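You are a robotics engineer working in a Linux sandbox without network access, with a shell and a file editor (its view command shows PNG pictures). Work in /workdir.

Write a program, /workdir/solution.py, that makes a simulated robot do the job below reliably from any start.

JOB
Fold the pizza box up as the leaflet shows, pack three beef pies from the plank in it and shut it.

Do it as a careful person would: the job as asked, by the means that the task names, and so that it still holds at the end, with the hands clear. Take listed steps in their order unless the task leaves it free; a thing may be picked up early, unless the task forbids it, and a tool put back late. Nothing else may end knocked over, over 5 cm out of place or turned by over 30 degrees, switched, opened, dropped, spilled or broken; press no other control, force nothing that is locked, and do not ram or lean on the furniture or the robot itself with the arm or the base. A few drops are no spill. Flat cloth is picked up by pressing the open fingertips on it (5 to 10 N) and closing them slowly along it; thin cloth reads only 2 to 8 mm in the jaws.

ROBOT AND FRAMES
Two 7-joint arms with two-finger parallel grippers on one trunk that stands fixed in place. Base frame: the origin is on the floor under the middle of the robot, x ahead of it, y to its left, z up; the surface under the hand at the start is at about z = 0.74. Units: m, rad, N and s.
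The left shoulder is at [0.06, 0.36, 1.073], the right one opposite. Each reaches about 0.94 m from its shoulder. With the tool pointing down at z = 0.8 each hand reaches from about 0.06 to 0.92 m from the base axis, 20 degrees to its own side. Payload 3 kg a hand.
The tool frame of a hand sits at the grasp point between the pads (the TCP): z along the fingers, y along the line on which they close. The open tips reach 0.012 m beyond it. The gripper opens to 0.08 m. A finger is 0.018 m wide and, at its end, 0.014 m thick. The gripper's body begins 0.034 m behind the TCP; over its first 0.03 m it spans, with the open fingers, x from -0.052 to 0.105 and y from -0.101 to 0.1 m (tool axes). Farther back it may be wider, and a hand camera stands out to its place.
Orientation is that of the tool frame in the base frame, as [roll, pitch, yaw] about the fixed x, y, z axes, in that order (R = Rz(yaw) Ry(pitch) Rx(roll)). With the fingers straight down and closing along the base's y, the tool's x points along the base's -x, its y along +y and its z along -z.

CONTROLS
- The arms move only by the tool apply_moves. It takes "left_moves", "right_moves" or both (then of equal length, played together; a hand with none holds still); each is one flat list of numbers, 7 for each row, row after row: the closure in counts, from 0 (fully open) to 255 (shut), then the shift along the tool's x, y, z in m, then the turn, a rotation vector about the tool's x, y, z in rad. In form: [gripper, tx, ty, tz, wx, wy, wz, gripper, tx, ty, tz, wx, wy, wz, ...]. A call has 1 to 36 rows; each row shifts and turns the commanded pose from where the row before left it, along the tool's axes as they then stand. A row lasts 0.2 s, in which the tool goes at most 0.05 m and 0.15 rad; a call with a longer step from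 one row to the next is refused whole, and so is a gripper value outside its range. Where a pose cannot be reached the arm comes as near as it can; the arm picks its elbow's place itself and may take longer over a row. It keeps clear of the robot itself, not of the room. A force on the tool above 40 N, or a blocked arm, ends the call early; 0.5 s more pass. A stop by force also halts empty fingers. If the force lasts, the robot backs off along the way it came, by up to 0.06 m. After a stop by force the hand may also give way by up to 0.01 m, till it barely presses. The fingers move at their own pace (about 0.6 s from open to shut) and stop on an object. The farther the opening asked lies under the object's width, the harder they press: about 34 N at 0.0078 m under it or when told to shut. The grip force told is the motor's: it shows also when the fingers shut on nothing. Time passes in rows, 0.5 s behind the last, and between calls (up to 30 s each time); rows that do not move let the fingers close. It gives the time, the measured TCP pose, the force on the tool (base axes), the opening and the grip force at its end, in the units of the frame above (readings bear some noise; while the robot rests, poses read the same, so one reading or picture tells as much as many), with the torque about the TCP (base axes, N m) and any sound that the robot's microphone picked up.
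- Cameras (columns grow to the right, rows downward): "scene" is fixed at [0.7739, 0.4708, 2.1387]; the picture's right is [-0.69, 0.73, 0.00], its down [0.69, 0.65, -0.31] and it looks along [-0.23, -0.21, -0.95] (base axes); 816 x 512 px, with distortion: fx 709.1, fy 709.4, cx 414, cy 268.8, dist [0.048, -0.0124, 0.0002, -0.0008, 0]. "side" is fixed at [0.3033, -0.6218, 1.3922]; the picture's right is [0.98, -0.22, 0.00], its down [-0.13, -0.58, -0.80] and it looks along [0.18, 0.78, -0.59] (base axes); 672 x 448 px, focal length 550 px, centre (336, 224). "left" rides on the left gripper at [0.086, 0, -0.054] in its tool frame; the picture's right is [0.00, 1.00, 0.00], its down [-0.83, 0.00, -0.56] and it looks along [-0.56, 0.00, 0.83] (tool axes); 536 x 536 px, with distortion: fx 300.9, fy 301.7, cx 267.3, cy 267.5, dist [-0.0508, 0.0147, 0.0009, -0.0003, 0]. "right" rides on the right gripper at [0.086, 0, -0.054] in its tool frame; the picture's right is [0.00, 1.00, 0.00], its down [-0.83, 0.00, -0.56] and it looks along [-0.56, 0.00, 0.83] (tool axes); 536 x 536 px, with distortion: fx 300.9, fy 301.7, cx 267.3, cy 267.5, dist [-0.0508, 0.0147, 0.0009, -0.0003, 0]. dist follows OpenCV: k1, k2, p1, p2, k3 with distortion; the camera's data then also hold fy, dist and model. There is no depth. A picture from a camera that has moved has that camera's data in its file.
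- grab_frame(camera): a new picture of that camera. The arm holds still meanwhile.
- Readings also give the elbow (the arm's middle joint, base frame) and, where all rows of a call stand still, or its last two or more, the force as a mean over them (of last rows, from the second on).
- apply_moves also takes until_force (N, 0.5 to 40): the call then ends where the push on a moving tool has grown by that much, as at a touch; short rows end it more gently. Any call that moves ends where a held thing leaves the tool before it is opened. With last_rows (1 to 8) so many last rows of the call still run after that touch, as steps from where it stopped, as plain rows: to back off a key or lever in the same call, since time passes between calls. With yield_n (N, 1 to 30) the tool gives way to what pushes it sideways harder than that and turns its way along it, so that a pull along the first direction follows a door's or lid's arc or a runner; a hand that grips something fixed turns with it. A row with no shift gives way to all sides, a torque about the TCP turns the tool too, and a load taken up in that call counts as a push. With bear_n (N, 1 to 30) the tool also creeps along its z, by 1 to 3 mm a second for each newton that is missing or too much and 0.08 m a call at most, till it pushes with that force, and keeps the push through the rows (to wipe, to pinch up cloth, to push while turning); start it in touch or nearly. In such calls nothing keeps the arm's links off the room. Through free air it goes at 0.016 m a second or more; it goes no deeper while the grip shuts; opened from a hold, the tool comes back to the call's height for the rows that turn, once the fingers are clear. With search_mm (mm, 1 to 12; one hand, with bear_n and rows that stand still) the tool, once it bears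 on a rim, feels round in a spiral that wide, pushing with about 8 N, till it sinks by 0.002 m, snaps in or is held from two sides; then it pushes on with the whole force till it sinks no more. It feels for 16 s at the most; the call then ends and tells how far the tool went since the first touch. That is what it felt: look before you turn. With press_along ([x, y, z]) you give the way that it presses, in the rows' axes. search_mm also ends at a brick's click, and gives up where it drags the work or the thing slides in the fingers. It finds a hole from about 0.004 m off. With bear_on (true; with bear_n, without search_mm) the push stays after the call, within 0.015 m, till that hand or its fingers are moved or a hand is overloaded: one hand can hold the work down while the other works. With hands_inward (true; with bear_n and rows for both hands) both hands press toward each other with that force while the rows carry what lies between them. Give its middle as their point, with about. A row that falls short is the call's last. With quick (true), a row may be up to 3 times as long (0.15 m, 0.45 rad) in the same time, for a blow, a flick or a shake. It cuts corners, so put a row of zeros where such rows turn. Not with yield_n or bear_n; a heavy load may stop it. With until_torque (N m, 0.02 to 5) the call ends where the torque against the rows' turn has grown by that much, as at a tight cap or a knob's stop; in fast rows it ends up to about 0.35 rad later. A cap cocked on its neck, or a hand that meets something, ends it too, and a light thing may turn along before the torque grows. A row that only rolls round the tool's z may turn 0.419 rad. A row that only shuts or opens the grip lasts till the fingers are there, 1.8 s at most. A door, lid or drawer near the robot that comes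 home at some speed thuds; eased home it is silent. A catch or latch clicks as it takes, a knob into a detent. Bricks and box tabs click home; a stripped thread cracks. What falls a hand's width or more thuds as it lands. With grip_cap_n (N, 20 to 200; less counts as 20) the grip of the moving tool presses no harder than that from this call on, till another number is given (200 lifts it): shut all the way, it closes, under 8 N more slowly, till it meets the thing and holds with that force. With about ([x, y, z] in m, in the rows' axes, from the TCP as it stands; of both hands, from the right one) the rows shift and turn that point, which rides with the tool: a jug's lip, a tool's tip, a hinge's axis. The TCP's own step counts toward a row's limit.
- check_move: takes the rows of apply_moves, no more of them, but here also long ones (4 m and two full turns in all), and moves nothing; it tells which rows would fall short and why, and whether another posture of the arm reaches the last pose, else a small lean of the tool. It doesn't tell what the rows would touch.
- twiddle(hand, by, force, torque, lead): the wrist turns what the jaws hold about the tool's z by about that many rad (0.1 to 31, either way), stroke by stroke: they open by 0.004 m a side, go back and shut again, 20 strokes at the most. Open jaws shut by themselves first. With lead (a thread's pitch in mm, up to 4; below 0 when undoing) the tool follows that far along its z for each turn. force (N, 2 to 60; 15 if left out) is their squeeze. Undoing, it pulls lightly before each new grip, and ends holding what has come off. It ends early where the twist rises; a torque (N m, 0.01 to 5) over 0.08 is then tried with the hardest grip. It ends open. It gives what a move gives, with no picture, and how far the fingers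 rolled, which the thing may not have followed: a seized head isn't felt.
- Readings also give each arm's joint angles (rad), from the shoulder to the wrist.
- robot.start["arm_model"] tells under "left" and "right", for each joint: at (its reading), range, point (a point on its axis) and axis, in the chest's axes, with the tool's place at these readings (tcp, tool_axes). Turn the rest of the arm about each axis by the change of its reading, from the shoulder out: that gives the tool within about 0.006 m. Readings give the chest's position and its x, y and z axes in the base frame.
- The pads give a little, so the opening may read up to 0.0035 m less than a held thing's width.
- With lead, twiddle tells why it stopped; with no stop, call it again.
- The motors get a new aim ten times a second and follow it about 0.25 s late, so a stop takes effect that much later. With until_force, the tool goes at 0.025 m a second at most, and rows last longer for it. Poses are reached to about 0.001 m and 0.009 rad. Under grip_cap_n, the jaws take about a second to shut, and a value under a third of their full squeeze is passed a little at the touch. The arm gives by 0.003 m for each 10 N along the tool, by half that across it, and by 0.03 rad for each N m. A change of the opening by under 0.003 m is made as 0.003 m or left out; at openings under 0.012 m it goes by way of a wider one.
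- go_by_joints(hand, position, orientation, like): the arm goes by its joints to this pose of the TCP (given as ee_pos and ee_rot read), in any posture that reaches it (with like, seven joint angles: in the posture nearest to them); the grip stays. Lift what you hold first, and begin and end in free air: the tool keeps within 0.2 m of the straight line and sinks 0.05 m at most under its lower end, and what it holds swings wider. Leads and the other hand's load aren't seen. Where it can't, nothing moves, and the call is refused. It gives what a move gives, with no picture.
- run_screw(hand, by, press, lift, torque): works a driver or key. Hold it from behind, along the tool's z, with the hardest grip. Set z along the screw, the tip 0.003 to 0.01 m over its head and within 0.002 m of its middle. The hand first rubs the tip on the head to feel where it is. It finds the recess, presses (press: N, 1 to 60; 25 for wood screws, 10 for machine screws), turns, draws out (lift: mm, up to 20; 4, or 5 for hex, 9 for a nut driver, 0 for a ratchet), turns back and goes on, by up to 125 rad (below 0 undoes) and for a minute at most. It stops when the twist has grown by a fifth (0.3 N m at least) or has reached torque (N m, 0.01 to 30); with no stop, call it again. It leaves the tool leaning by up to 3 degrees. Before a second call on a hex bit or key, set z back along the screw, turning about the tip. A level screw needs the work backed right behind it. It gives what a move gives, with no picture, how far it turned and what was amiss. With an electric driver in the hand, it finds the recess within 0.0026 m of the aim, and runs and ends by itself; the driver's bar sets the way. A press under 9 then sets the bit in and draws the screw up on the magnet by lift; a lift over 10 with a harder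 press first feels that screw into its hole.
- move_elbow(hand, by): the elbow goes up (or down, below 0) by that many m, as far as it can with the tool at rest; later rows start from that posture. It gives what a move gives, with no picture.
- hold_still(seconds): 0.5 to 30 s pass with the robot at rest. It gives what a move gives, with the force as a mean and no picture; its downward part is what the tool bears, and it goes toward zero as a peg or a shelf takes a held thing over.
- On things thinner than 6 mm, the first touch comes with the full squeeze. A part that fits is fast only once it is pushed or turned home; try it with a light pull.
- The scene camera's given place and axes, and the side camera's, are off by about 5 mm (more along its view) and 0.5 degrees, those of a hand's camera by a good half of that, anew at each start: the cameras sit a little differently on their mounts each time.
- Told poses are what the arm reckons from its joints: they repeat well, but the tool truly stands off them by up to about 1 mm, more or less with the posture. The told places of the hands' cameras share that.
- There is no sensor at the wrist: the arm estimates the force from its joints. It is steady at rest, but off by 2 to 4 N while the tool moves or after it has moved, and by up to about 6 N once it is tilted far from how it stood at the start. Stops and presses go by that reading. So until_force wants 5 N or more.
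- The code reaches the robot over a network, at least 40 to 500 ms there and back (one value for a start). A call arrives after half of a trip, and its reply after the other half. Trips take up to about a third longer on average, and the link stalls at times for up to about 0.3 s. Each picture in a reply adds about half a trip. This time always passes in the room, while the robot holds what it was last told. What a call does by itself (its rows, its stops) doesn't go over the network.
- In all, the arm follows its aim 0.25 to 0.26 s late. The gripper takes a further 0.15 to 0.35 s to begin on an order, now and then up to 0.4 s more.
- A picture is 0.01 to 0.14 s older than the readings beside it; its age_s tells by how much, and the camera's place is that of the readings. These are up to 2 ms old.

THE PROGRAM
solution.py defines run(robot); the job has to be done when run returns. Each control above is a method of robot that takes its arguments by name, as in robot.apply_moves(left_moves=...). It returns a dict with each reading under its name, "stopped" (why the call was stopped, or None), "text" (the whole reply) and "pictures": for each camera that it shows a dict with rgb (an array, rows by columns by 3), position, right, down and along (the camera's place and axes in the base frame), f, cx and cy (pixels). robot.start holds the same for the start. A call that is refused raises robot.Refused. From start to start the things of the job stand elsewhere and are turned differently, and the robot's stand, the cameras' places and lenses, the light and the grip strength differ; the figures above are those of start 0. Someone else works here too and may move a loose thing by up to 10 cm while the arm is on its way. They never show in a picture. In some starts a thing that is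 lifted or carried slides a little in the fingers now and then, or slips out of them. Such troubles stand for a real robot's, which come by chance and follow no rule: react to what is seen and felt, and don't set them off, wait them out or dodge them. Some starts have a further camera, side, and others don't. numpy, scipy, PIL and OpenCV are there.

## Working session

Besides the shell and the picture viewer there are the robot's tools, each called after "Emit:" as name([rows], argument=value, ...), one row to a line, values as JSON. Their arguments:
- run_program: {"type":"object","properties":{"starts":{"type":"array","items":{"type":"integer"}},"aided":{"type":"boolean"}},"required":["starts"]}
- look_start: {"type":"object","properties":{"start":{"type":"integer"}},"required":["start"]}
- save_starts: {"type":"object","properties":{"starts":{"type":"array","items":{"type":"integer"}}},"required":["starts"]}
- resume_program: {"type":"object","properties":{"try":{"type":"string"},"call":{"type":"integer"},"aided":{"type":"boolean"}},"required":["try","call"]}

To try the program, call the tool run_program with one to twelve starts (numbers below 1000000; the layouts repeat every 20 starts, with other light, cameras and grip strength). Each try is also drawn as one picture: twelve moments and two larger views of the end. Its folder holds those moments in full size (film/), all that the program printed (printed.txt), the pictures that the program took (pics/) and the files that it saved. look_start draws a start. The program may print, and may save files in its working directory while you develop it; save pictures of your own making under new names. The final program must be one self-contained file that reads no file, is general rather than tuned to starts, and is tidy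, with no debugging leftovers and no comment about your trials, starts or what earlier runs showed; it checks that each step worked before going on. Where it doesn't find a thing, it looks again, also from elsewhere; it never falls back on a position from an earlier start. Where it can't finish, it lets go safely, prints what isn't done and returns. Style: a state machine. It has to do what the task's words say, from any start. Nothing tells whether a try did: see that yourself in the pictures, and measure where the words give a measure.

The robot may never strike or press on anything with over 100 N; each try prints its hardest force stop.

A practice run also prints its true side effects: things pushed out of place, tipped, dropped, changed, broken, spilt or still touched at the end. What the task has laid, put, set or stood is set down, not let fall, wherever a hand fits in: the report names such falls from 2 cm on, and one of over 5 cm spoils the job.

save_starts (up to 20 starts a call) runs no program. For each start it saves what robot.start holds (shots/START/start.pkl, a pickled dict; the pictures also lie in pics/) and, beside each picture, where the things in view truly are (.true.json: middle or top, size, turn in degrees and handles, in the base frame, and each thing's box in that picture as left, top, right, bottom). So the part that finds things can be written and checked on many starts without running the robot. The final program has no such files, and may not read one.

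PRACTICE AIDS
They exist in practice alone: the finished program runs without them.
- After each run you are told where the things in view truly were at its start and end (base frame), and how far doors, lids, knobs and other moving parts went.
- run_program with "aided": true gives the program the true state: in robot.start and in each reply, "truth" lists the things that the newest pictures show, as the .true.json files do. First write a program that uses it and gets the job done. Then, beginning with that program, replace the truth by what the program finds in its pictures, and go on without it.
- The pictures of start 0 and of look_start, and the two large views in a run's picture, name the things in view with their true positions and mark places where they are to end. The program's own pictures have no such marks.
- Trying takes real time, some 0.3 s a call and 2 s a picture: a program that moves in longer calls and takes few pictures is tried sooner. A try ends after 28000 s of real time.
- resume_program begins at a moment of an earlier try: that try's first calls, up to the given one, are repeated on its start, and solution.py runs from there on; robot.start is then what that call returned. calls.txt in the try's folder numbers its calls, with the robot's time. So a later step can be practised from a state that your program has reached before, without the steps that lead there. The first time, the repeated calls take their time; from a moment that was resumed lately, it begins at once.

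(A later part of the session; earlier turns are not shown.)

```bash
cd /workdir; cat src/a_head.py src/b_arms.py
```

```text
"""Fold a pizza box as its leaflet shows, pack three pies in it and shut it.

Lengths are in mm and angles in degrees. The box frame has its origin on the table under the middle of the
box's floor, u across the box (away from the robot), v toward the front wall and z up.
"""
import re
from functools import partial

import cv2
import numpy as np
from scipy.spatial.transform import Rotation

HANDS = ('left', 'right')
SHOULDER = {'left': (60.0, 360.0), 'right': (60.0, -360.0)}
TABLE_Z = 740.0
UP = np.array([0.0, 0.0, 1.0])
TIP = 12.0              # the fingertips reach this far beyond the TCP
FINGER_HALF = 9.0       # half the width of a finger
FINGER_THICK = 14.0

CARD = 3.0
SIDE_HINGE, SIDE_DEPTH = 91.5, 47.5
EAR_HINGE = 93.2
WALL_HINGE, WALL_HEIGHT = 96.5, 48.3
TOP_WIDTH, INNER_DEPTH = 6.7, 45.0
LID_LENGTH = 183.2
WING_HINGE, WING_DEPTH = 87.1, 38.0
FLAP_DEPTH = 37.5
FLAP_HINGE = WALL_HINGE + WALL_HEIGHT + LID_LENGTH
FLAT = 10.0             # a flap that stands lower gives a finger nothing to get under
PIE_RADIUS, PIE_HEIGHT, PLANK = 28.0, 28.0, 12.0
SIDE = {1: 'far', -1: 'near'}
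END = {1: 'front', -1: 'back'}


def vec(*values):
    return np.array(values, float)


def sin(angle):
    return np.sin(np.radians(angle))


def cos(angle):
    return np.cos(np.radians(angle))


def turn(rotation_vector):
    """The matrix of a rotation vector given in degrees."""
    return Rotation.from_rotvec(np.radians(rotation_vector)).as_matrix()


def tool(yaw, lean=(0, 0)):
    """Fingers down. At yaw 0 the camera is on the robot's side; the wrist leans toward (u, v) by `lean`."""
    return turn((-lean[1], lean[0], 0)) @ turn((0, 0, yaw)) @ np.diag([-1.0, 1.0, -1.0])


class Trouble(Exception):
    """A step could not go on as planned."""


class OutOfReach(Trouble):
    """An arm came only near its aim."""


class Frame:
    """A place and heading on the table."""

    def __init__(self, x=0.0, y=0.0, heading=0.0):
        self.origin = vec(x, y, TABLE_Z)
        self.heading = heading
        self.axes = turn((0, 0, heading))

    def to_base(self, points):
        return np.asarray(points, float) @ self.axes.T + self.origin

    def from_base(self, points):
        return (np.asarray(points, float) - self.origin) @ self.axes


class Arms:
    """Moves the hands through waypoints (place, orientation, opening) given in a frame on the table.

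    A waypoint may leave out its last entries or hold None: these stay as they are.
    """

    def __init__(self, robot):
        self.robot = robot
        self.reply = robot.start
        self.frame = Frame()
        self.clicks = 0
        self.aim = {hand: self.measured(hand) for hand in HANDS}
        self.opening = {hand: min(80.0, self.width(hand)) for hand in HANDS}
        self.trail = {hand: [] for hand in HANDS}       # the poses passed since the hand was last in free air

    def measured(self, hand):
        return (1000 * vec(*self.reply[hand + '_ee_pos']),
                Rotation.from_euler('xyz', self.reply[hand + '_ee_rot']).as_matrix())

    def place(self, hand):
        return self.frame.from_base(self.measured(hand)[0])

    def aimed(self, hand):
        place, axes = self.aim[hand]
        return self.frame.from_base(place), self.frame.axes.T @ axes

    def yaw(self, hand):
        axes = self.aimed(hand)[1]
        return np.degrees(np.arctan2(-axes[0, 1], axes[1, 1]))

    def give(self, hand):
        """How far the hand is pushed off its aim."""
        return self.place(hand) - self.aimed(hand)[0]

    def force(self, hand):
        return np.linalg.norm(self.reply[hand + '_contact_force'])

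    def width(self, hand):
        return 1000 * self.reply[hand + '_grip_width']

    def grip_force(self, hand):
        return self.reply[hand + '_gripper_force']

    def _take(self, reply):
        self.reply = reply
        heard = [line for line in reply['text'].splitlines() if 'heard' in line]
        self.clicks += sum(line.count('click') for line in heard)

    def _filled(self, hand, way):
        (place, axes), opening, full = self.aim[hand], self.opening[hand], []
        for point in [way] if isinstance(way, tuple) else way:
            p, r, w = point + (None,) * (3 - len(point))
            place = place if p is None else self.frame.to_base(p)
            axes = axes if r is None else self.frame.axes @ r
            opening = opening if w is None else w
            full.append((place, axes, opening))
        return full

    def move(self, ways, step=40.0, swing=7.5):
        """Play the hands' ways together, in rows of at most `step` mm and `swing` degrees."""
        ways = {hand: self._filled(hand, way) for hand, way in ways.items()}
        poses = {hand: [self.aim[hand] + (self.opening[hand],)] for hand in ways}
        for index in range(max(map(len, ways.values()))):
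            legs = {}
            for hand, way in ways.items():
                (p0, r0, _), (p1, r1, opening) = poses[hand][-1], way[min(index, len(way) - 1)]
                legs[hand] = p0, r0, p1 - p0, Rotation.from_matrix(r0.T @ r1).as_rotvec(degrees=True), opening
            size = max(max(np.linalg.norm(leg[2]) / step, np.linalg.norm(leg[3]) / swing) for leg in legs.values())
            count = max(1, int(np.ceil(size - 1e-6)))
            for hand, (p0, r0, shift, spin, opening) in legs.items():
                poses[hand] += [(p0 + shift * k / count, r0 @ turn(spin * k / count), opening)
                                for k in range(1, count + 1)]
        for first in range(0, len(next(iter(poses.values()))) - 1, 36):
            self._play({hand: chain[first:first + 37] for hand, chain in poses.items()})

    def _play(self, chains):
        rows = {}
        for hand, chain in chains.items():
            rows[hand + '_moves'] = [
                float(value) for (p0, r0, _), (p1, r1, opening) in zip(chain, chain[1:])
                for value in (round(255 * (1 - opening / 80)), *(r0.T @ (p1 - p0) / 1000),
                              *Rotation.from_matrix(r0.T @ r1).as_rotvec())]
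        self._take(self.robot.apply_moves(**rows))
        why = self.reply['stopped'] or ('out of reach' if 'out of reach' in self.reply['text'] else None)
        for hand, chain in chains.items():
            self.aim[hand] = self.measured(hand) if why else chain[-1][:2]
            reached = np.argmin([np.linalg.norm(pose[0] - self.aim[hand][0]) for pose in chain]) if why else len(chain) - 1
            self.opening[hand] = chain[reached][2]
            self.trail[hand] += chain[:reached]
        if why and 'left the tool' not in why:
            raise Trouble(why) if self.reply['stopped'] else OutOfReach(why)
        if why and len(chain) > 2:      # a light touch sets this stop off too; the eyes tell what is held
            row = min(max(2, int(re.search(r'row (\d+)', why + ' row 2').group(1))), len(chain) - 1)
            self.move({hand: self._waypoints(chain[row:]) for hand, chain in chains.items()})

    def _waypoints(self, poses):
        return [(self.frame.from_base(place), self.frame.axes.T @ axes, opening) for place, axes, opening in poses]

    def fly(self, ways, **pace):
        """Move through free air, and reckon on from where the hands arrive."""
        try:
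            self.move(ways, **pace)
        finally:
            for hand in ways:
                self.trail[hand] = []
        for hand in ways:
            place, axes = self.measured(hand)
            astray = Rotation.from_matrix(axes.T @ self.aim[hand][1]).magnitude() > 0.015
            self.aim[hand] = place, axes if astray else self.aim[hand][1]

    def trust_heights(self):
        for hand, (place, axes) in self.aim.items():
            self.aim[hand] = vec(*place[:2], self.measured(hand)[0][2]), axes

    def back_out(self, distance=15):
        """Retrace the last bit of the hands' ways, to take the load off."""
        ways = {}
        for hand, trail in self.trail.items():
            far = [i for i, pose in enumerate(trail) if np.linalg.norm(pose[0] - self.aim[hand][0]) > distance]
            way = trail[far[-1] if far else 0:][::-1]
            if way:
                ways[hand] = self._waypoints(way)
        if ways:
            self.fly(ways)

    def grip(self, hand, opening):
        self.move({hand: [(None, None, opening)] * 4})

    def wait(self, seconds):
        self._take(self.robot.hold_still(seconds=seconds))

    def elbow_aside(self, hand):
        reach = self.measured(hand)[0][:2] - SHOULDER[hand]
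        elbow = 1000 * vec(*self.reply[hand + '_elbow'][:2]) - SHOULDER[hand]
        return abs(reach[0] * elbow[1] - reach[1] * elbow[0]) / np.linalg.norm(reach)

    def lift_elbows(self, limit=40):
        """Bring back elbows that have swung aside, where they could meet the room."""
        for hand in HANDS:
            if self.elbow_aside(hand) > limit:
                self._take(self.robot.move_elbow(hand=hand, by=0.3))
                self.aim[hand] = self.measured(hand)

    def swing(self, hand, place, axes):
        """Go by the joints to a pose in free air, if the arm can, and arrive with the elbow in the arm's plane.

        Close to the shoulder the elbow has to give way to one side; it is sent inward, away from the room.
        """
        place, axes = self.frame.to_base(place), self.frame.axes @ axes
        mirror, reach = (-1 if hand == 'left' else 1), place[:2] - SHOULDER[hand]
        bearing, yaw = np.arctan2(reach[1], reach[0]), np.arctan2(-axes[0, 1], axes[1, 1])
        twist = float(np.linalg.norm(reach) < 335)
        try:
            self._take(self.robot.go_by_joints(
                hand=hand, position=list(place / 1000), orientation=list(Rotation.from_matrix(axes).as_euler('xyz')),
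                like=[mirror * bearing - twist, -twist / 2, twist, 2.3, 0, 0.9, mirror * (bearing - yaw)]))
        except self.robot.Refused:
            return
        self.aim[hand] = self.measured(hand)
        if self.reply['stopped']:
            raise Trouble(self.reply['stopped'])

    def untwist(self, hand):
        """High in free air, take out of the arm the twist that builds up as it moves and would swing the elbow."""
        if abs(self.reply[hand + '_joint angles'][2]) > 0.3 and self.place(hand)[2] > 180:
            self.swing(hand, *self.aimed(hand))

    def press(self, hand, u, v, axes, opening, depth, hover=110):
        """Set the fingertips on flat card and aim `depth` below it."""
        corners = [(x, y, TIP) for x in (-FINGER_HALF, FINGER_HALF)
                   for y in (-opening / 2 - FINGER_THICK, opening / 2 + FINGER_THICK)]
        touch = CARD - min((axes @ corner)[2] for corner in corners)
        self.fly({hand: [(vec(u, v, hover), axes, opening), (vec(u, v, touch + 8),), (vec(u, v, touch + 3),)]})
        self.move({hand: (vec(u, v, touch - depth),)}, step=2.5)
        if abs(self.give(hand)[2] - depth) > 3.5:
            raise Trouble('the fingertips did not come down on flat card')

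    def feel_table(self, poses):
        """Touch the table at waypoints that are reckoned to lie on it; tells how much higher each hand finds it."""
        self.fly({hand: [(place + height * UP, *rest) for height in (70, 8, 3, 3)] for hand, (place, *rest) in poses.items()})
        self.move({hand: [(pose[0] - 2.5 * UP,)] * 2 for hand, pose in poses.items()}, step=1)
        level = {hand: self.give(hand)[2] - 2.5 for hand in poses}
        if max(level.values()) > 1.8:
            raise Trouble('a finger did not come down on the bare table')
        return {hand: height if height > -1.6 else 0.0 for hand, height in level.items()}     # else beyond its edge

    def rise(self, hand, height=110):
        place, _ = self.aimed(hand)
        self.fly({hand: [(place + 6 * UP,), (place + 14 * UP,), (vec(*place[:2], max(height, place[2] + 14)),)]})
```

```bash
cd /workdir; cat src/c_model.py src/d_eyes.py
```

```text
def card_layout():
    """The creases (name: parent, hinge, outward) and the convex pieces (crease, outline) of the flat card."""
    def across(*half):
        return list(half) + [(-u, v) for u, v in reversed(half)]

    top, inner, lid = WALL_HINGE + WALL_HEIGHT, WALL_HINGE + WALL_HEIGHT + TOP_WIDTH, -WALL_HINGE - WALL_HEIGHT
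    creases = {'front': (None, (0, WALL_HINGE), (0, 1)), 'top': ('front', (0, top), (0, 1)),
               'inner': ('top', (0, inner), (0, 1)), 'back': (None, (0, -WALL_HINGE), (0, -1)),
               'lid': ('back', (0, lid), (0, -1)), 'flap': ('lid', (0, -FLAP_HINGE), (0, -1))}
    pieces = [(None, across((SIDE_HINGE, -WALL_HINGE), (SIDE_HINGE, WALL_HINGE))),
              ('front', across((93, WALL_HINGE), (93, top))), ('top', across((89, top), (89, inner))),
              ('inner', across((88.5, inner), (85.5, inner + INNER_DEPTH))),
              ('back', across((91, -WALL_HINGE), (91, lid))), ('lid', across((WING_HINGE, lid), (WING_HINGE, -FLAP_HINGE))),
              ('flap', across((81, -FLAP_HINGE), (70, -FLAP_HINGE - FLAP_DEPTH - 0.3)))]
    for s, side in SIDE.items():
        creases[f'{side} side'] = None, (s * SIDE_HINGE, 0), (s, 0)
        creases[f'{side} wing'] = 'lid', (s * WING_HINGE, 0), (s, 0)
        half = [(f'{side} side', [(SIDE_HINGE, -95), (138.7, -95), (138.7, 95), (SIDE_HINGE, 95)]),
                (f'{side} wing', [(WING_HINGE, -151.5), (96, -154.5), (103, -160), (111, -169), (119, -181),
                                  (125.3, -194), (125.3, -305), (WING_HINGE, -320)]),
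                ('inner', [(35, inner + INNER_DEPTH), (68, inner + INNER_DEPTH), (67, 200), (36, 200)])]
        for e, tip in ((1, 152.7), (-1, 148.8)):
            creases[f'{side} {END[e]} ear'] = f'{side} side', (0, e * EAR_HINGE), (0, e)
            half.append((f'{side} {END[e]} ear', [(u, e * v) for u, v in (
                (94, EAR_HINGE), (136.7, EAR_HINGE), (136.7, tip - 19), (127.5, tip), (94, tip))]))
        pieces += [(name, [(s * u, v) for u, v in outline]) for name, outline in half]
    return creases, pieces


CREASES, PIECES = card_layout()
PRISMS = [np.array([(u, v, z) for z in (0, CARD) for u, v in outline], float) for _, outline in PIECES]
SPANS = [slice(end - len(prism), end) for prism, end in zip(PRISMS, np.cumsum([len(prism) for prism in PRISMS]))]
COORDINATES = ['x', 'y', 'heading', *CREASES]


class Box:
    """The card's place on the table and the angles of its creases, as one vector in the order of COORDINATES."""

    def __init__(self, state):
        self.state = np.array(state, float)
        self.frame = Frame(*state[:3])
        self.angle = dict(zip(CREASES, self.state[3:]))

    def having(self, values):
        return Box([values.get(name, value) for name, value in zip(COORDINATES, self.state)])

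    def corners(self):
        """The corners of all pieces in the base frame, the outer face's before the inner face's."""
        poses = {None: (self.frame.axes, self.frame.origin)}
        for name, (parent, hinge, (a, b)) in CREASES.items():
            (axes, origin), pivot = poses[parent], vec(*hinge, CARD / 2)
            bend = cv2.Rodrigues(np.radians(self.angle[name]) * vec(b, -a, 0))[0]
            poses[name] = axes @ bend, origin + axes @ (pivot - bend @ pivot)
        return np.concatenate([prism @ poses[name][0].T + poses[name][1] for (name, _), prism in zip(PIECES, PRISMS)])


class View:
    """A picture from a hand's camera, straightened, with its colours taken relative to the grey of the table."""

    FINGER = ((-0.47, 0.24), (-0.33, 0.24), (-0.33, 0.58), (-0.58, 0.62), (-0.66, 0.75), (0, 0.75), (0, 1), (-1, 1),
              (-1, 0.62), (-0.68, 0.46), (-0.64, 0.24))     # where an open finger shows, in focal lengths

    def __init__(self, hand, picture, mount):
        self.hand, self.mount = hand, mount
        self.position = 1000 * vec(*picture['position'])
        self.axes = np.array([picture['right'], picture['down'], picture['along']], float)
        self.focal, self.centre = vec(picture['f'], picture.get('fy', picture['f'])), vec(picture['cx'], picture['cy'])
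        matrix = np.vstack([np.c_[np.diag(self.focal), self.centre], (0, 0, 1)])
        rgb = cv2.undistort(np.ascontiguousarray(picture['rgb']), matrix, vec(*picture.get('dist', [0] * 5)))
        red, green, blue = np.log(cv2.GaussianBlur(rgb.astype(np.float32), (0, 0), 0.6) + 2).transpose(2, 0, 1)
        self.clear = np.ones(green.shape, np.uint8)
        for mirror in (1, -1):
            cv2.fillPoly(self.clear, [np.int32(np.array(self.FINGER) * (mirror, 1) * self.focal + self.centre)], 0)
        grey = (np.abs(red - green) < 0.14) & (np.abs(green - blue) < 0.14) & (green > 3.5)
        grey = grey if grey.sum() > 2000 else np.abs(green - blue) <= np.abs(green - blue).min()
        self.yellow = green - blue - np.median((green - blue)[grey])
        self.red = red - green - np.median((red - green)[grey])
        card = np.clip(self.yellow / 0.1 - 1.6, -1, np.clip(2 - 20 * (self.red - 0.72 * self.yellow), 0, 1))
        self.card = self._halved(cv2.dilate(card, None) * self.clear)       # drawings come out a pixel too wide
        self.steps = [self._halved((np.tanh(np.abs(cv2.Sobel(green, -1, dx, 1 - dx, scale=1 / 8)) / 0.04) - 0.4) * self.clear)
                      for dx in (1, 0)]

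    @staticmethod
    def _halved(image):
        return cv2.resize(image.astype(np.float32), None, fx=0.5, fy=0.5, interpolation=cv2.INTER_AREA)

    def project(self, points, mount=None):
        """Pixels of points in the base frame; `mount` is the shift and turn by which the camera sits off its place."""
        mount = self.mount if mount is None else mount
        seen = ((points - self.position) @ self.axes.T - mount[:3]) @ cv2.Rodrigues(np.radians(mount[3:]))[0]
        return np.clip(seen[..., :2] / np.maximum(seen[..., 2:], 5), -5, 5) * self.focal + self.centre

    def sample(self, image, pixels):
        return cv2.remap(image, pixels.astype(np.float32), None, cv2.INTER_LINEAR)

    def draw(self, corners, mount=None):
        """The card as it would show at half size: one number for each face and each cut edge, 0 beside the card."""
        canvas = np.zeros(self.card.shape, np.uint8)
        pixels = np.int32(np.round((self.project(corners, mount) - 0.5) * 4))
        middles = np.array([corners[span].mean(0) for span in SPANS])
        depth = np.linalg.norm(middles - self.position, axis=1) + 1000 * (middles[:, 2] < TABLE_Z + 6)
        for index in np.argsort(-depth):
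            span = SPANS[index]
            inner = (span.start + span.stop) // 2
            faces_camera = (corners[inner] - corners[span.start]) @ (self.position - middles[index]) > 0
            cv2.fillConvexPoly(canvas, cv2.convexHull(pixels[span]), 2 * int(index) + 1, shift=3)
            cv2.fillConvexPoly(canvas, pixels[inner:span.stop] if faces_camera else pixels[span.start:inner],
                               2 * int(index) + 2, shift=3)
        return canvas

    def likeness(self, corners):
        """Rewards card colour under the drawing and steps in brightness along its lines."""
        canvas = self.draw(corners)
        return float(self.card[canvas > 0].sum()
                     + 1.5 * ((self.steps[0][:, 1:] + self.steps[0][:, :-1])[canvas[:, 1:] != canvas[:, :-1]].sum()
                              + (self.steps[1][1:] + self.steps[1][:-1])[canvas[1:] != canvas[:-1]].sum()) / 2)

    def outline(self, corners, mount):
        """Points on the card's outline as weights of the corners, their normals, and how far out the picture has them."""
        pixels, weights, normals = self.project(corners, mount), [], []
        for span in SPANS:
            hull = span.start + cv2.convexHull(np.float32(pixels[span]), returnPoints=False)[:, 0]
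            for a, b in zip(hull, np.roll(hull, -1)):
                dx, dy = pixels[b] - pixels[a]
                count = int(min(np.hypot(dx, dy), 600) / 7)
                for share in (np.arange(count) + 0.5) / max(count, 1):
                    weights.append(np.bincount([a, b], [1 - share, share], len(corners)))
                    normals.append(vec(dy, -dx) / np.hypot(dx, dy))
        weights, normals = np.reshape(weights, (-1, len(corners))), np.reshape(normals, (-1, 2))
        lines = self.project(weights @ corners, mount)[:, None] + np.arange(-6, 6.5, 0.5)[:, None] * normals[:, None]
        covered = self.sample(np.float32(self.draw(corners, mount) > 0), (lines[:, 20:] - 0.5) / 2).max(1) > 0.3
        free = ~covered & (self.sample(np.float32(self.clear), lines).min(1) > 0.9)
        solid = np.clip(self.sample(self.yellow, lines) / 0.2 - 0.3, 0, 1)[free]
        sharp = (solid[:, :3].mean(1) > 0.7) & (solid[:, -3:].mean(1) < 0.3)
        return weights[free], normals[free], np.where(sharp, solid.sum(1) / 2 - 6.25, np.nan)
class Eyes:
    """Finds the card and the pies in the pictures of the hands' cameras."""

    SHIFTS = ({'x': 1}, {'y': 1}, {'heading': 0.3}, {'heading': 0.3, 'x': -1})
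    COUPLED = ({'front': 1, 'top': -1}, {'front': 1, 'inner': -2}, {'top': 1, 'inner': -1}, {'back': 1, 'lid': -1.2})

    def __init__(self, robot):
        self.robot = robot
        self.mounts = {hand: np.zeros(6) for hand in HANDS}

    def picture(self, hand):
        return View(hand, self.robot.grab_frame(camera=hand)['pictures'][hand], self.mounts[hand])

    @staticmethod
    def likeness(state, views):
        """How well the pictures show the card so; sinking into the table or bending backward counts against it."""
        corners = Box(state).corners()
        amiss = max(0, TABLE_Z - 2.5 - corners[:, 2].min()) + np.maximum(0, -6 - state[3:]).sum()
        return sum(view.likeness(corners) for view in views) - 300 * amiss

    @staticmethod
    def climb(score, state, moves, sizes):
        """Try the moves in ever smaller steps, and keep those that raise the score."""
        ways = [vec(*[move.get(name, 0) for name in COORDINATES]) for move in moves]
        best = score(state)
        for size in sizes:
            for _ in range(6):
                before = best
                for step in [sign * size * way for way in ways for sign in (1, -1)]:
                    trial = score(state + step)
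                    if trial > best:
                        best, state = trial, state + step
                if best == before:
                    break
        return state

    @staticmethod
    def refine(state, views, slack, mount_slack, groups):
        """Least squares on the card's outline. Views of one group share a correction to their camera's mount.

        Gives the state, the corrections and the share of the outline that fits.
        """
        count = len(state)
        prior = np.r_[state, np.zeros(6 * (max(groups) + 1))]
        slack = np.r_[slack, np.tile(np.repeat(mount_slack, 3), max(groups) + 1)]

        def mounts(values):
            return [view.mount + values[count + 6 * group:][:6] for view, group in zip(views, groups)]

        def reach(values):
            corners = Box(values[:count]).corners()
            return np.concatenate([(view.project(weights @ corners, mount) * normals).sum(1)
                                   for view, mount, (weights, normals, _) in zip(views, mounts(values), outlines)])

        values = prior
        for scale in (4, 3, 2, 1, 0.7, 0.7):
            outlines = [view.outline(Box(values[:count]).corners(), mount) for view, mount in zip(views, mounts(values))]
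            misses = np.concatenate([outline[2] for outline in outlines])
            here, seen = reach(values), np.isfinite(misses)
            slopes = np.array([reach(values + 0.05 * unit) - here for unit in np.eye(len(values))]).T[seen] / 0.05
            weighted = slopes.T / (1 + (misses[seen] / scale) ** 2)
            values = values + np.linalg.solve(weighted @ slopes + np.diag(slack ** -2),
                                              weighted @ misses[seen] + (prior - values) / slack ** 2)
        return values[:count], values[count:].reshape(-1, 6), np.sum(np.abs(misses[seen]) < 1.5) / max(len(misses), 60)

    def calibrate(self, box, views):
        """Learn how the cameras sit on their mounts from many views of the flat card."""
        state, corrections, share = self.refine(box.state, views, np.r_[30, 30, 10, [0.01] * len(CREASES)], (5, 0.4),
                                                [HANDS.index(view.hand) for view in views])
        if share < 0.7:
            raise Trouble('the views of the card do not agree')
        for hand, correction in zip(HANDS, corrections):
            self.mounts[hand] += correction
        return Box(state)

    def track(self, box, views, expected, fixed):
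        """Follow the card after a step that usually leaves the `expected` angles; the `fixed` ones are known."""
        box = box.having(fixed)
        usual = box.having({**expected, **fixed})
        loose = [name for name in CREASES if name not in fixed]
        worked = [name for name in loose if name in expected]
        rate, cap = np.array([(0, 0)] * 3 + [(2, 40) if name in worked else (25, 250) for name in CREASES]).T

        def score(state):
            return self.likeness(state, views) - np.minimum(rate * np.abs(state - usual.state), cap).sum()

        state = max((self.climb(score, start.state, self.SHIFTS, (24, 8, 3)) for start in [box] + [usual] * bool(worked)), key=score)
        for name in worked + loose:
            state = max([state] + [Box(state).having({name: angle}).state for angle in range(0, 126, 5)], key=score)
        bends = [{name: 1} for name in loose] + [move for move in self.COUPLED if set(move) <= set(worked)]
        state = self.climb(score, state, bends + list(self.SHIFTS), (8, 4, 2))
        slack = [4 if name in worked else 2 if name in loose and angle else 0.01 for name, angle in Box(state).angle.items()]
        state, _, share = self.refine(state, views, np.r_[20, 20, 5, slack], (0.7, 0.1), range(len(views)))
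        return Box(np.r_[state[:3], np.round(state[3:], 1)]) if share > 0.75 else None

    def search(self, shape, views):
        """Look all over the table for a card that is folded like `shape` and faces roughly the same way."""
        score = partial(self.likeness, views=views)
        places = sorted((np.r_[x, y, shape.frame.heading + twist, shape.state[3:]] for twist in range(-60, 61, 20)
                         for x in range(250, 800, 50) for y in range(-350, 450, 50)), key=score, reverse=True)
        fits = []
        while places and len(fits) < 8:
            state = self.climb(score, places[0], self.SHIFTS, (24, 10, 4))
            state, _, share = self.refine(state, views, np.r_[30, 30, 10, [0.01] * len(CREASES)], (5, 0.4), range(len(views)))
            fits.append((share * score(state), share, state))
            places = [place for place in places[1:] if np.abs((place - state)[:3] / (80, 80, 25)).max() > 1]
        _, share, state = max(fits, key=lambda fit: fit[0])
        return Box(state) if share > 0.55 else None

    @staticmethod
    def pies(views, known):
        """The middles of the pies in view, with those of the `known` ones that are out of view."""
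        def near(point, others):
            return any(np.linalg.norm((point - other)[:2]) < 45 for other in others)

        cell, corner = 2.0, vec(150, -450, 0)
        grid = corner + np.dstack([*np.mgrid[:380, :620] * cell, np.full((380, 620), TABLE_Z + 31)])
        radius = cell * np.hypot(*np.mgrid[-19:20, -19:20])
        disc, ring = np.float32((radius < 26) * np.maximum(radius, 12)), np.float32((radius > 31) & (radius < 38))
        sums = np.zeros((3,) + grid.shape[:2], np.float32)
        for view in views:
            pixels = view.project(grid)
            yellow, clear = view.sample(view.yellow, pixels), view.sample(np.float32(view.clear), pixels)
            sums += np.array([np.clip((yellow - 0.42) / 0.14, 0, 1), yellow > 0.15, np.ones_like(yellow)]) * clear
        seen = np.minimum(sums[2], 1)

        def mean(image, kernel):
            return cv2.filter2D(image / np.maximum(sums[2], 1), -1, kernel) / np.maximum(cv2.filter2D(seen, -1, kernel), 1)

        in_view = cv2.filter2D(seen, -1, disc / disc.sum())
        score, raised = (mean(sums[0], disc) - mean(sums[0], ring)) * (in_view > 0.8), mean(sums[1], ring) > 0.35
        found = []
        while score.max() > 0.5:
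            peak = np.unravel_index(score.argmax(), score.shape)
            around = np.linalg.norm(grid - grid[peak], axis=2) < 45
            middle = grid[around & (score > 0.9 * score[peak])].mean(0)
            ray = middle - np.mean([view.position for view in views], axis=0)
            middle -= ray / ray[2] * PLANK * (not raised[peak])
            found.append(vec(*middle[:2], TABLE_Z + PIE_HEIGHT / 2 + PLANK * raised[peak]))
            score[around] = 0
        cells = [tuple(np.clip((pie - corner)[:2] / cell, 0, np.subtract(seen.shape, 1)).astype(int)) for pie in known]
        return found + [pie for pie, at in zip(known, cells) if in_view[at] < 0.98 and not near(pie, found)]
```

```bash
cd /workdir; sed -n 1,290p src/e_fold.py
```

```text
class Crease:
    """A crease that lies on the table, with a flap of the given depth beyond it."""

    def __init__(self, hinge, outward, depth):
        self.hinge, self.outward, self.depth = vec(*hinge, 0), vec(*outward, 0), depth

    def tool(self, yaw, lean_out=0):
        return tool(yaw, lean_out * self.outward[:2])

    def finger(self, out, height, axes):
        """The waypoint that puts the fingers' lower edge, on the side that faces the crease, at this spot."""
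        edge = vec(-FINGER_HALF * np.sign((axes.T @ self.outward)[0]), 0, TIP)
        return self.hinge + out * self.outward + height * UP - axes @ edge, axes

    def push_spot(self, angle, lead, below_rim=11):
        """Where that edge pushes the flap when it stands at `angle`; `lead` is how far it aims into the card."""
        s, c, half = sin(angle), cos(angle), CARD / 2
        if angle < 90:
            drop = np.interp(angle, (20, 60), (8, below_rim))
            return self.depth * c + half * s - lead, max(2.0, half + self.depth * s - half * c - drop)
        reach = self.depth - below_rim
        return reach * c + (half - lead) * s, half + reach * s - (half - lead) * c


def lid_point(back, lid, along, off=0.0):
    """The point `along` the lid from its hinge and `off` its middle plane, inward, at these two crease angles."""
    def way(angle):
        return vec(0, -cos(angle), sin(angle))
    return vec(0, -WALL_HINGE, CARD / 2) + WALL_HEIGHT * way(back) + along * way(back + lid) + off * way(back + lid + 90)


def inner_wall_point(front, top, inner, along):
    """(v, z) of a point on the inner wall's outer face."""
    def way(angle):
        return vec(cos(angle), sin(angle))
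    heading = front + top + inner
    return (vec(WALL_HINGE, CARD / 2) + WALL_HEIGHT * way(front) + TOP_WIDTH * way(front + top)
            + along * way(heading) + CARD / 2 * way(heading - 90))


class Folder:
    """The hand movements that fold the card. Creases spring back by about half, so most are bent too far."""

    SKIM = 0.8          # height of a fingertip that is to catch the edge of flat card
    WALL_BEND = 136     # from so far over, a side wall springs back to nearly upright

    def __init__(self, arms):
        self.arms = arms

    def slide(self, goal):
        """Cage two opposite corners of the flat card between the fingertips and slide it to `goal`."""
        arms, here = self.arms, self.arms.frame
        side, yaw = (1, 53) if here.heading > -12 else (-1, 127)
        corner = Crease((-70.5 * side, -FLAP_HINGE - FLAP_DEPTH), (-0.6 * side, -0.8), 0)

        def cage(clear, height, frame=here):
            poses = {'left': (vec(side * (97.5 + 0.7 * clear), 166.5 + 0.7 * clear, TIP + height), tool(0), 0),
                     'right': corner.finger(clear - 13, height, corner.tool(yaw, -14)) + (36,)}
            return {hand: (here.from_base(frame.to_base(place)), here.axes.T @ frame.axes @ axes, opening)
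                    for hand, (place, axes, opening) in poses.items()}

        def through(*poses):
            return {hand: [pose[hand] for pose in poses] for hand in HANDS}

        arms.fly(through(cage(10, 100), cage(10, 9), cage(10, 4), cage(10, 4)))
        arms.move(through(cage(10, 0.5), cage(10, 0.5)), step=1)
        if max(arms.give(hand)[2] for hand in HANDS) > 1.8:
            raise Trouble('a finger came down on the card')
        arms.move(through(cage(10, 1.6), cage(4, 1.6), cage(0, 1.6)))
        travel = max(np.linalg.norm(cage(0, 0, goal)[hand][0] - cage(0, 0)[hand][0]) for hand in HANDS)
        try:
            for share in np.r_[np.arange(12, travel, 36) / travel, 1]:
                arms.trust_heights()
                frame = Frame(*(here.origin + share * (goal.origin - here.origin))[:2],
                              here.heading + share * (goal.heading - here.heading))
                arms.move(cage(0, 1.6, frame), step=6)
        finally:
            free = {hand: arms.aimed(hand)[0] + cage(10, 0.5, frame)[hand][0] - cage(0, 0, frame)[hand][0] for hand in HANDS}
            arms.fly({hand: [(place,), (place,), (place + 8 * UP,), (place + 50 * UP,)] for hand, place in free.items()})
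        arms.frame = goal

    def buckle(self, creases, squeeze, top):
        """Squeeze the flat card between both hands and lift its edges, so that both flaps start to fold."""
        arms = self.arms
        depth = next(iter(creases.values())).depth

        def finger(hand, out, height):      # leaning in puts the working edge lowest; later it would only crowd the wrists
            return creases[hand].finger(out, height, creases[hand].tool(0, np.interp(height, (6, 20), (-3, 0))))

        def through(spots):
            return {hand: [finger(hand, out, height + level[hand]) for out, height in spots(hand)] for hand in creases}

        def up_when_pushed(hand):
            return creases[hand].outward[0]

        level = arms.feel_table({hand: finger(hand, depth + 5, 0) + (40,) for hand in creases})
        arms.move(through(lambda hand: [(depth + 5, self.SKIM + 0.4)] * 2 + [
            (depth - inward, self.SKIM + rise - up_when_pushed(hand) * offset)
            for inward, rise, offset in ((-1, 0, 0), (1, 0, 0), (3, 0.2, 0.5), (4, 1.5, 1), (5, 3, 1))]))
        give = {hand: arms.give(hand) for hand in creases}
        out = {hand: give[hand] @ crease.outward for hand, crease in creases.items()}
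        mean_out = np.mean(list(out.values()))
        if not 2.5 < mean_out < 9.5:
            raise Trouble('the fingers did not meet both edges of the card')

        def arc(hand):
            for angle, share in ((5, .75), (7, .9), (10, 1), (10, 1), (13, 1), (13, 1), (17, 1), (21, .95),
                                 (21, .95), (26, .85), (33, .75), (top, .65)):
                scale = share * squeeze / mean_out
                radius = depth - 5 + out[hand] * (1 - scale)
                yield radius * cos(angle), self.SKIM + radius * sin(angle) - scale * give[hand][2]
            yield from ((depth * cos(top), depth * sin(top)), (depth * cos(25) + 3, depth * sin(25)), (depth + 8, 12))

        arms.move(through(arc))

    def lift_edge(self, hand, crease, yaw, top, bite=6.0):
        """Start a fold with one hand: press the finger against the card's edge and lift it by friction."""
        arms, depth, axes = self.arms, crease.depth, crease.tool(yaw, -4)

        def through(spots):
            return {hand: [crease.finger(out, height + level[hand], axes) for out, height in spots]}

        level = arms.feel_table({hand: crease.finger(depth + 5, 0, axes) + (20,)})
        arms.move(through([(depth + 5, self.SKIM + 0.4)] * 2 + [
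            (depth - inward, self.SKIM + rise) for inward, rise in ((-1, 0), (1, 0), (3, 0), (bite - 1, .5), (bite, 2.5))]))
        radius = depth - bite
        arms.move(through([(radius * cos(a), self.SKIM + radius * sin(a)) for a in np.linspace(7, top, 9)]
                          + [(depth * cos(top), depth * sin(top)),
                             (depth * cos(top - 15) + 3, depth * sin(top - 15)), (depth + 7, 13)]))

    def pinch_up(self, crease):
        """Start a fold to one side: one finger bears on the card, the other closes on its edge and is tipped up."""
        arms, sag = self.arms, 2.0      # by which the load on one finger turns the hand back

        def span(angle, width, squeeze=5, clear=1, height=-10):
            edge = crease.depth * sin(angle) + 1
            tilt = np.degrees(np.arcsin((edge - CARD) / (width + FINGER_THICK)))
            out = crease.depth * cos(angle) + angle / 12 + clear        # the flap lags a little
            middle = vec(out, edge + height) - width / 2 * vec(cos(tilt), sin(tilt))
            place = crease.hinge + middle[0] * crease.outward + middle[1] * UP - crease.tool(90, -tilt) @ (0, 0, TIP)
            return place, crease.tool(90, -tilt - sag), width - squeeze

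        arms.fly({'left': (vec(0, crease.hinge[1] + 260, 170), tool(-45)), 'right': span(0, 80, 0, 5, 120)})
        arms.fly({'right': [span(0, 80, 0, 5, height) for height in (10, 4)]})
        arms.move({'right': [span(0, 80, 0, 5)] * 2}, step=2.5)
        if abs(arms.give('right')[2] - 9.5) > 3:
            raise Trouble('the fingertips did not come down astride the crease')
        sag = np.degrees((arms.aimed('right')[1] - arms.frame.axes.T @ arms.measured('right')[1])[:, 2] @ crease.outward)
        arms.move({'right': [span(0, 76, 0)] * 2 + [span(0, 75)] * 4
                   + [span(angle, 75 - 3 * (angle // 10)) for angle in range(2, 59, 2)]})
        arms.move({'right': [span(angle, 60, 5, clear, height) for angle, clear, height in (
            (58, 1, -4), (58, 1, -1), (54, 2, 1), (46, 4, 2), (38, 6, 3), (30, 8, 4))]})
        arms.grip('right', 80)
        arms.rise('right')

    @staticmethod
    def bend_way(crease, start, top, lead, axes_at, count=None):
        angles = np.linspace(start, top, count or int((top - start) / 8) + 2)
        return [crease.finger(*crease.push_spot(a, np.interp(a, (start, start + 14), (min(1, lead), lead))), axes_at(a))
                for a in angles]

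    @staticmethod
    def release_way(crease, top, axes_at):
        rest = 0.6 * top - 4
        angles = np.arange(top, rest - 25, -15)
        way = [crease.finger(*crease.push_spot(a, -3), axes_at(a)) for a in angles]
        return way + [(way[-1][0] + 6 * crease.outward,)]

    @staticmethod
    def over_wall(crease, angle):
        """The hand leans out as a side wall goes over, which keeps the wrists apart."""
        return crease.tool(0, np.interp(angle, (80, 125), (0, 25 if crease.outward[0] > 0 else 16)))

    def fold_sides(self, angle):
        """Bend both side walls far over at once; pushing at the same height, the hands back each other."""
        arms, top, sign = self.arms, self.WALL_BEND, {'left': 1, 'right': -1}
        creases = {hand: Crease((s * SIDE_HINGE, 0), (s, 0), SIDE_DEPTH) for hand, s in sign.items()}
        leans = {hand: partial(self.over_wall, crease) for hand, crease in creases.items()}
        stands = {hand: angle[SIDE[s] + ' side'] for hand, s in sign.items()}
        self.line_up(sign, 0)
        if min(stands.values()) < FLAT:
            self.buckle(creases, 11.7, 40)
            stands = dict.fromkeys(HANDS, 14)
        midway = max(55, max(stands.values()) + 25)
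        arms.fly({hand: crease.finger(SIDE_DEPTH + 7, crease.push_spot(stands[hand], 0)[1], tool(0)) + (40,)
                  for hand, crease in creases.items()})
        arms.move({hand: self.bend_way(crease, stands[hand], midway, 3, leans[hand], 7) for hand, crease in creases.items()})
        if sum(arms.give(hand) @ crease.outward for hand, crease in creases.items()) < 1.5:
            raise Trouble('a wall has not come up')
        arms.move({hand: [crease.finger(*crease.push_spot(a, 3), leans[hand](a))
                          for a in np.linspace(midway, top, int((top - midway) / 6) + 2)[1:]]
                   for hand, crease in creases.items()})
        arms.wait(7)
        arms.fly({hand: self.release_way(crease, top, leans[hand]) for hand, crease in creases.items()})
        self.fall_out()

    def fold_side(self, side, start):
        """Bend one side wall far over, while the other hand backs the card at the foot of the wall that stands."""
        arms, top, (hand, backer) = self.arms, self.WALL_BEND, HANDS[::side]
        crease, other = (Crease((s * SIDE_HINGE, 0), (s, 0), SIDE_DEPTH) for s in (side, -side))
        lean = partial(self.over_wall, crease)

        def foot(out):
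            return other.finger(out, 9, other.tool(0, 12)) + (40,)

        self.line_up({'left': 1, 'right': -1}, 0)
        arms.fly({hand: crease.finger(SIDE_DEPTH + 7, crease.push_spot(start, 0)[1], tool(0)) + (40,), backer: foot(45)})
        arms.move({backer: foot(-1)}, step=8)
        arms.move({hand: self.bend_way(crease, start, top, 3, lean)}, step=6)
        arms.wait(7)
        arms.fly({hand: self.release_way(crease, top, lean), backer: [foot(-1), foot(3), foot(8), foot(30)]})
        self.fall_out()

    def line_up(self, sign, v, height=120):
        """Bring one hand behind the other, each over its side of the card."""
        self.arms.fly({hand: [(vec(side * out, v + shift * (1 if hand == 'left' else -1), z), tool(0))
                              for out, shift, z in ((90, 130, height + 40), (140, 70, height + 20), (150, 20, height))]
                       for hand, side in sign.items()})

    def in_line(self):
        left, right = (self.arms.aimed(hand)[0] for hand in HANDS)
        return abs(left[1] - right[1]) < 160 < abs(left[0] - right[0])

    def fall_out(self, height=110):
        """Draw the hands back from the card, lift them and bring them side by side again."""
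        places = {hand: self.arms.aimed(hand)[0] for hand in HANDS}
        ways = {}
        for hand, (u, v, z) in places.items():
            u = 152 * np.sign(2 * u - sum(place[0] for place in places.values()))
            aside, top = (1 if hand == 'left' else -1), max(height, z + 15)
            ways[hand] = [(vec(u, v, z + 15), tool(0)), (vec(u, v, top),), (vec(u * 0.92, v + 70 * aside, top + 20),),
                          (vec(u * 0.5, min(v + 130 * aside, 150), top + 30),)]
        self.arms.fly(ways)
        self.arms.lift_elbows()

    def fold_ears(self, end, sides):
        """Sweep the ears at one end inward, far over, while the other hand holds the card down at the other end.

        The finger rises with the ear, which hangs on a leaning wall; held low, the ear would snag on the floor.
        """
        arms, top = self.arms, 160
        hand, holder = ('left', 'right') if end > 0 else ('right', 'left')
        arms.fly({hand: (vec(0, end * 190, 140), tool(0), 0), holder: (vec(0, -end * 175, 140), tool(end * 90), 80)})
        arms.press(holder, 0, -end * 175, tool(end * 90), 80, 9)
        for side in sides:
            axes = tool(0, (6 * side, 0))
            hinge = vec(side * 93, end * EAR_HINGE, 16) - axes @ (0, 0, TIP)

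            def spot(angle, clear=0):
                along = vec(-side * sin(angle), end * cos(angle), 0)
                normal = vec(side * cos(angle), end * sin(angle), 0)
                radius = np.interp(angle, (0, 20, 45, 70, 90, 115, 150), (56, 58, 54, 48, 46, 46, 44))
                beside = CARD / 2 + 9 * abs(normal[0]) + 16 * abs(normal[1]) + clear
                return hinge + radius * along + beside * normal + 8 * sin(angle) * UP

            arms.fly({hand: [(vec(*spot(0, 16)[:2], 90), axes), (spot(0, 16),)]})
            arms.move({hand: [(spot(a),) for a in np.linspace(0, top, 16)]})
            arms.wait(4)
            arms.fly({hand: [(spot(a),) for a in np.linspace(top, 70, 6)] + [(vec(*spot(70)[:2], 90),)]})
        arms.fly({hand: (vec(0, end * 190, 120), tool(0))})
        arms.rise(holder)

    def raise_front(self, angle):
        """Curl the front panels up, from their free edge inward."""
        arms = self.arms
        arms.fly({'left': (vec(0, 210, 140), tool(-90), 20), 'right': (vec(0, -90, 140), tool(0), 20)})
        arms.press('right', 0, -72, tool(0, (8, 0)), 20, 9)
        wall = Crease((0, WALL_HINGE), (0, 1), 86)
        inner = Crease((0, WALL_HINGE + WALL_HEIGHT + TOP_WIDTH), (0, 1), INNER_DEPTH)
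        axes, start = wall.tool(-90, -4), angle['front'] + angle['top'] + angle['inner']
        if start < 9:
            self.lift_edge('left', Crease((0, 147), (0, 1), 49), -90, 50, bite=5.5)

        def spot(angle):
            return wall.finger(wall.depth * cos(angle), CARD / 2 + wall.depth * sin(angle) - 13, axes)

        arms.fly({'left': [wall.finger(106, 15, axes), wall.finger(102.5, 2.5, axes)]})
        arms.move({'left': self.bend_way(inner, np.clip(start, 12, 30), 55, 3, lambda a: axes)
                   + [spot(a) for a in np.arange(34, 101, 6)]})
        arms.wait(3)
        arms.fly({'left': [spot(a) for a in np.arange(90, 40, -12)] + [(vec(0, 190, 120),)]})
        arms.rise('right')

    def roll_front(self, angle):
        """Roll the inner wall over the front ears, and end with the fingers astride the double wall.

        A fingertip runs over the narrow top strip, for both its creases have to bend alike. The right hand
        bears on the back ears meanwhile: that holds the box and sets the side walls upright.
        """
        arms = self.arms
```

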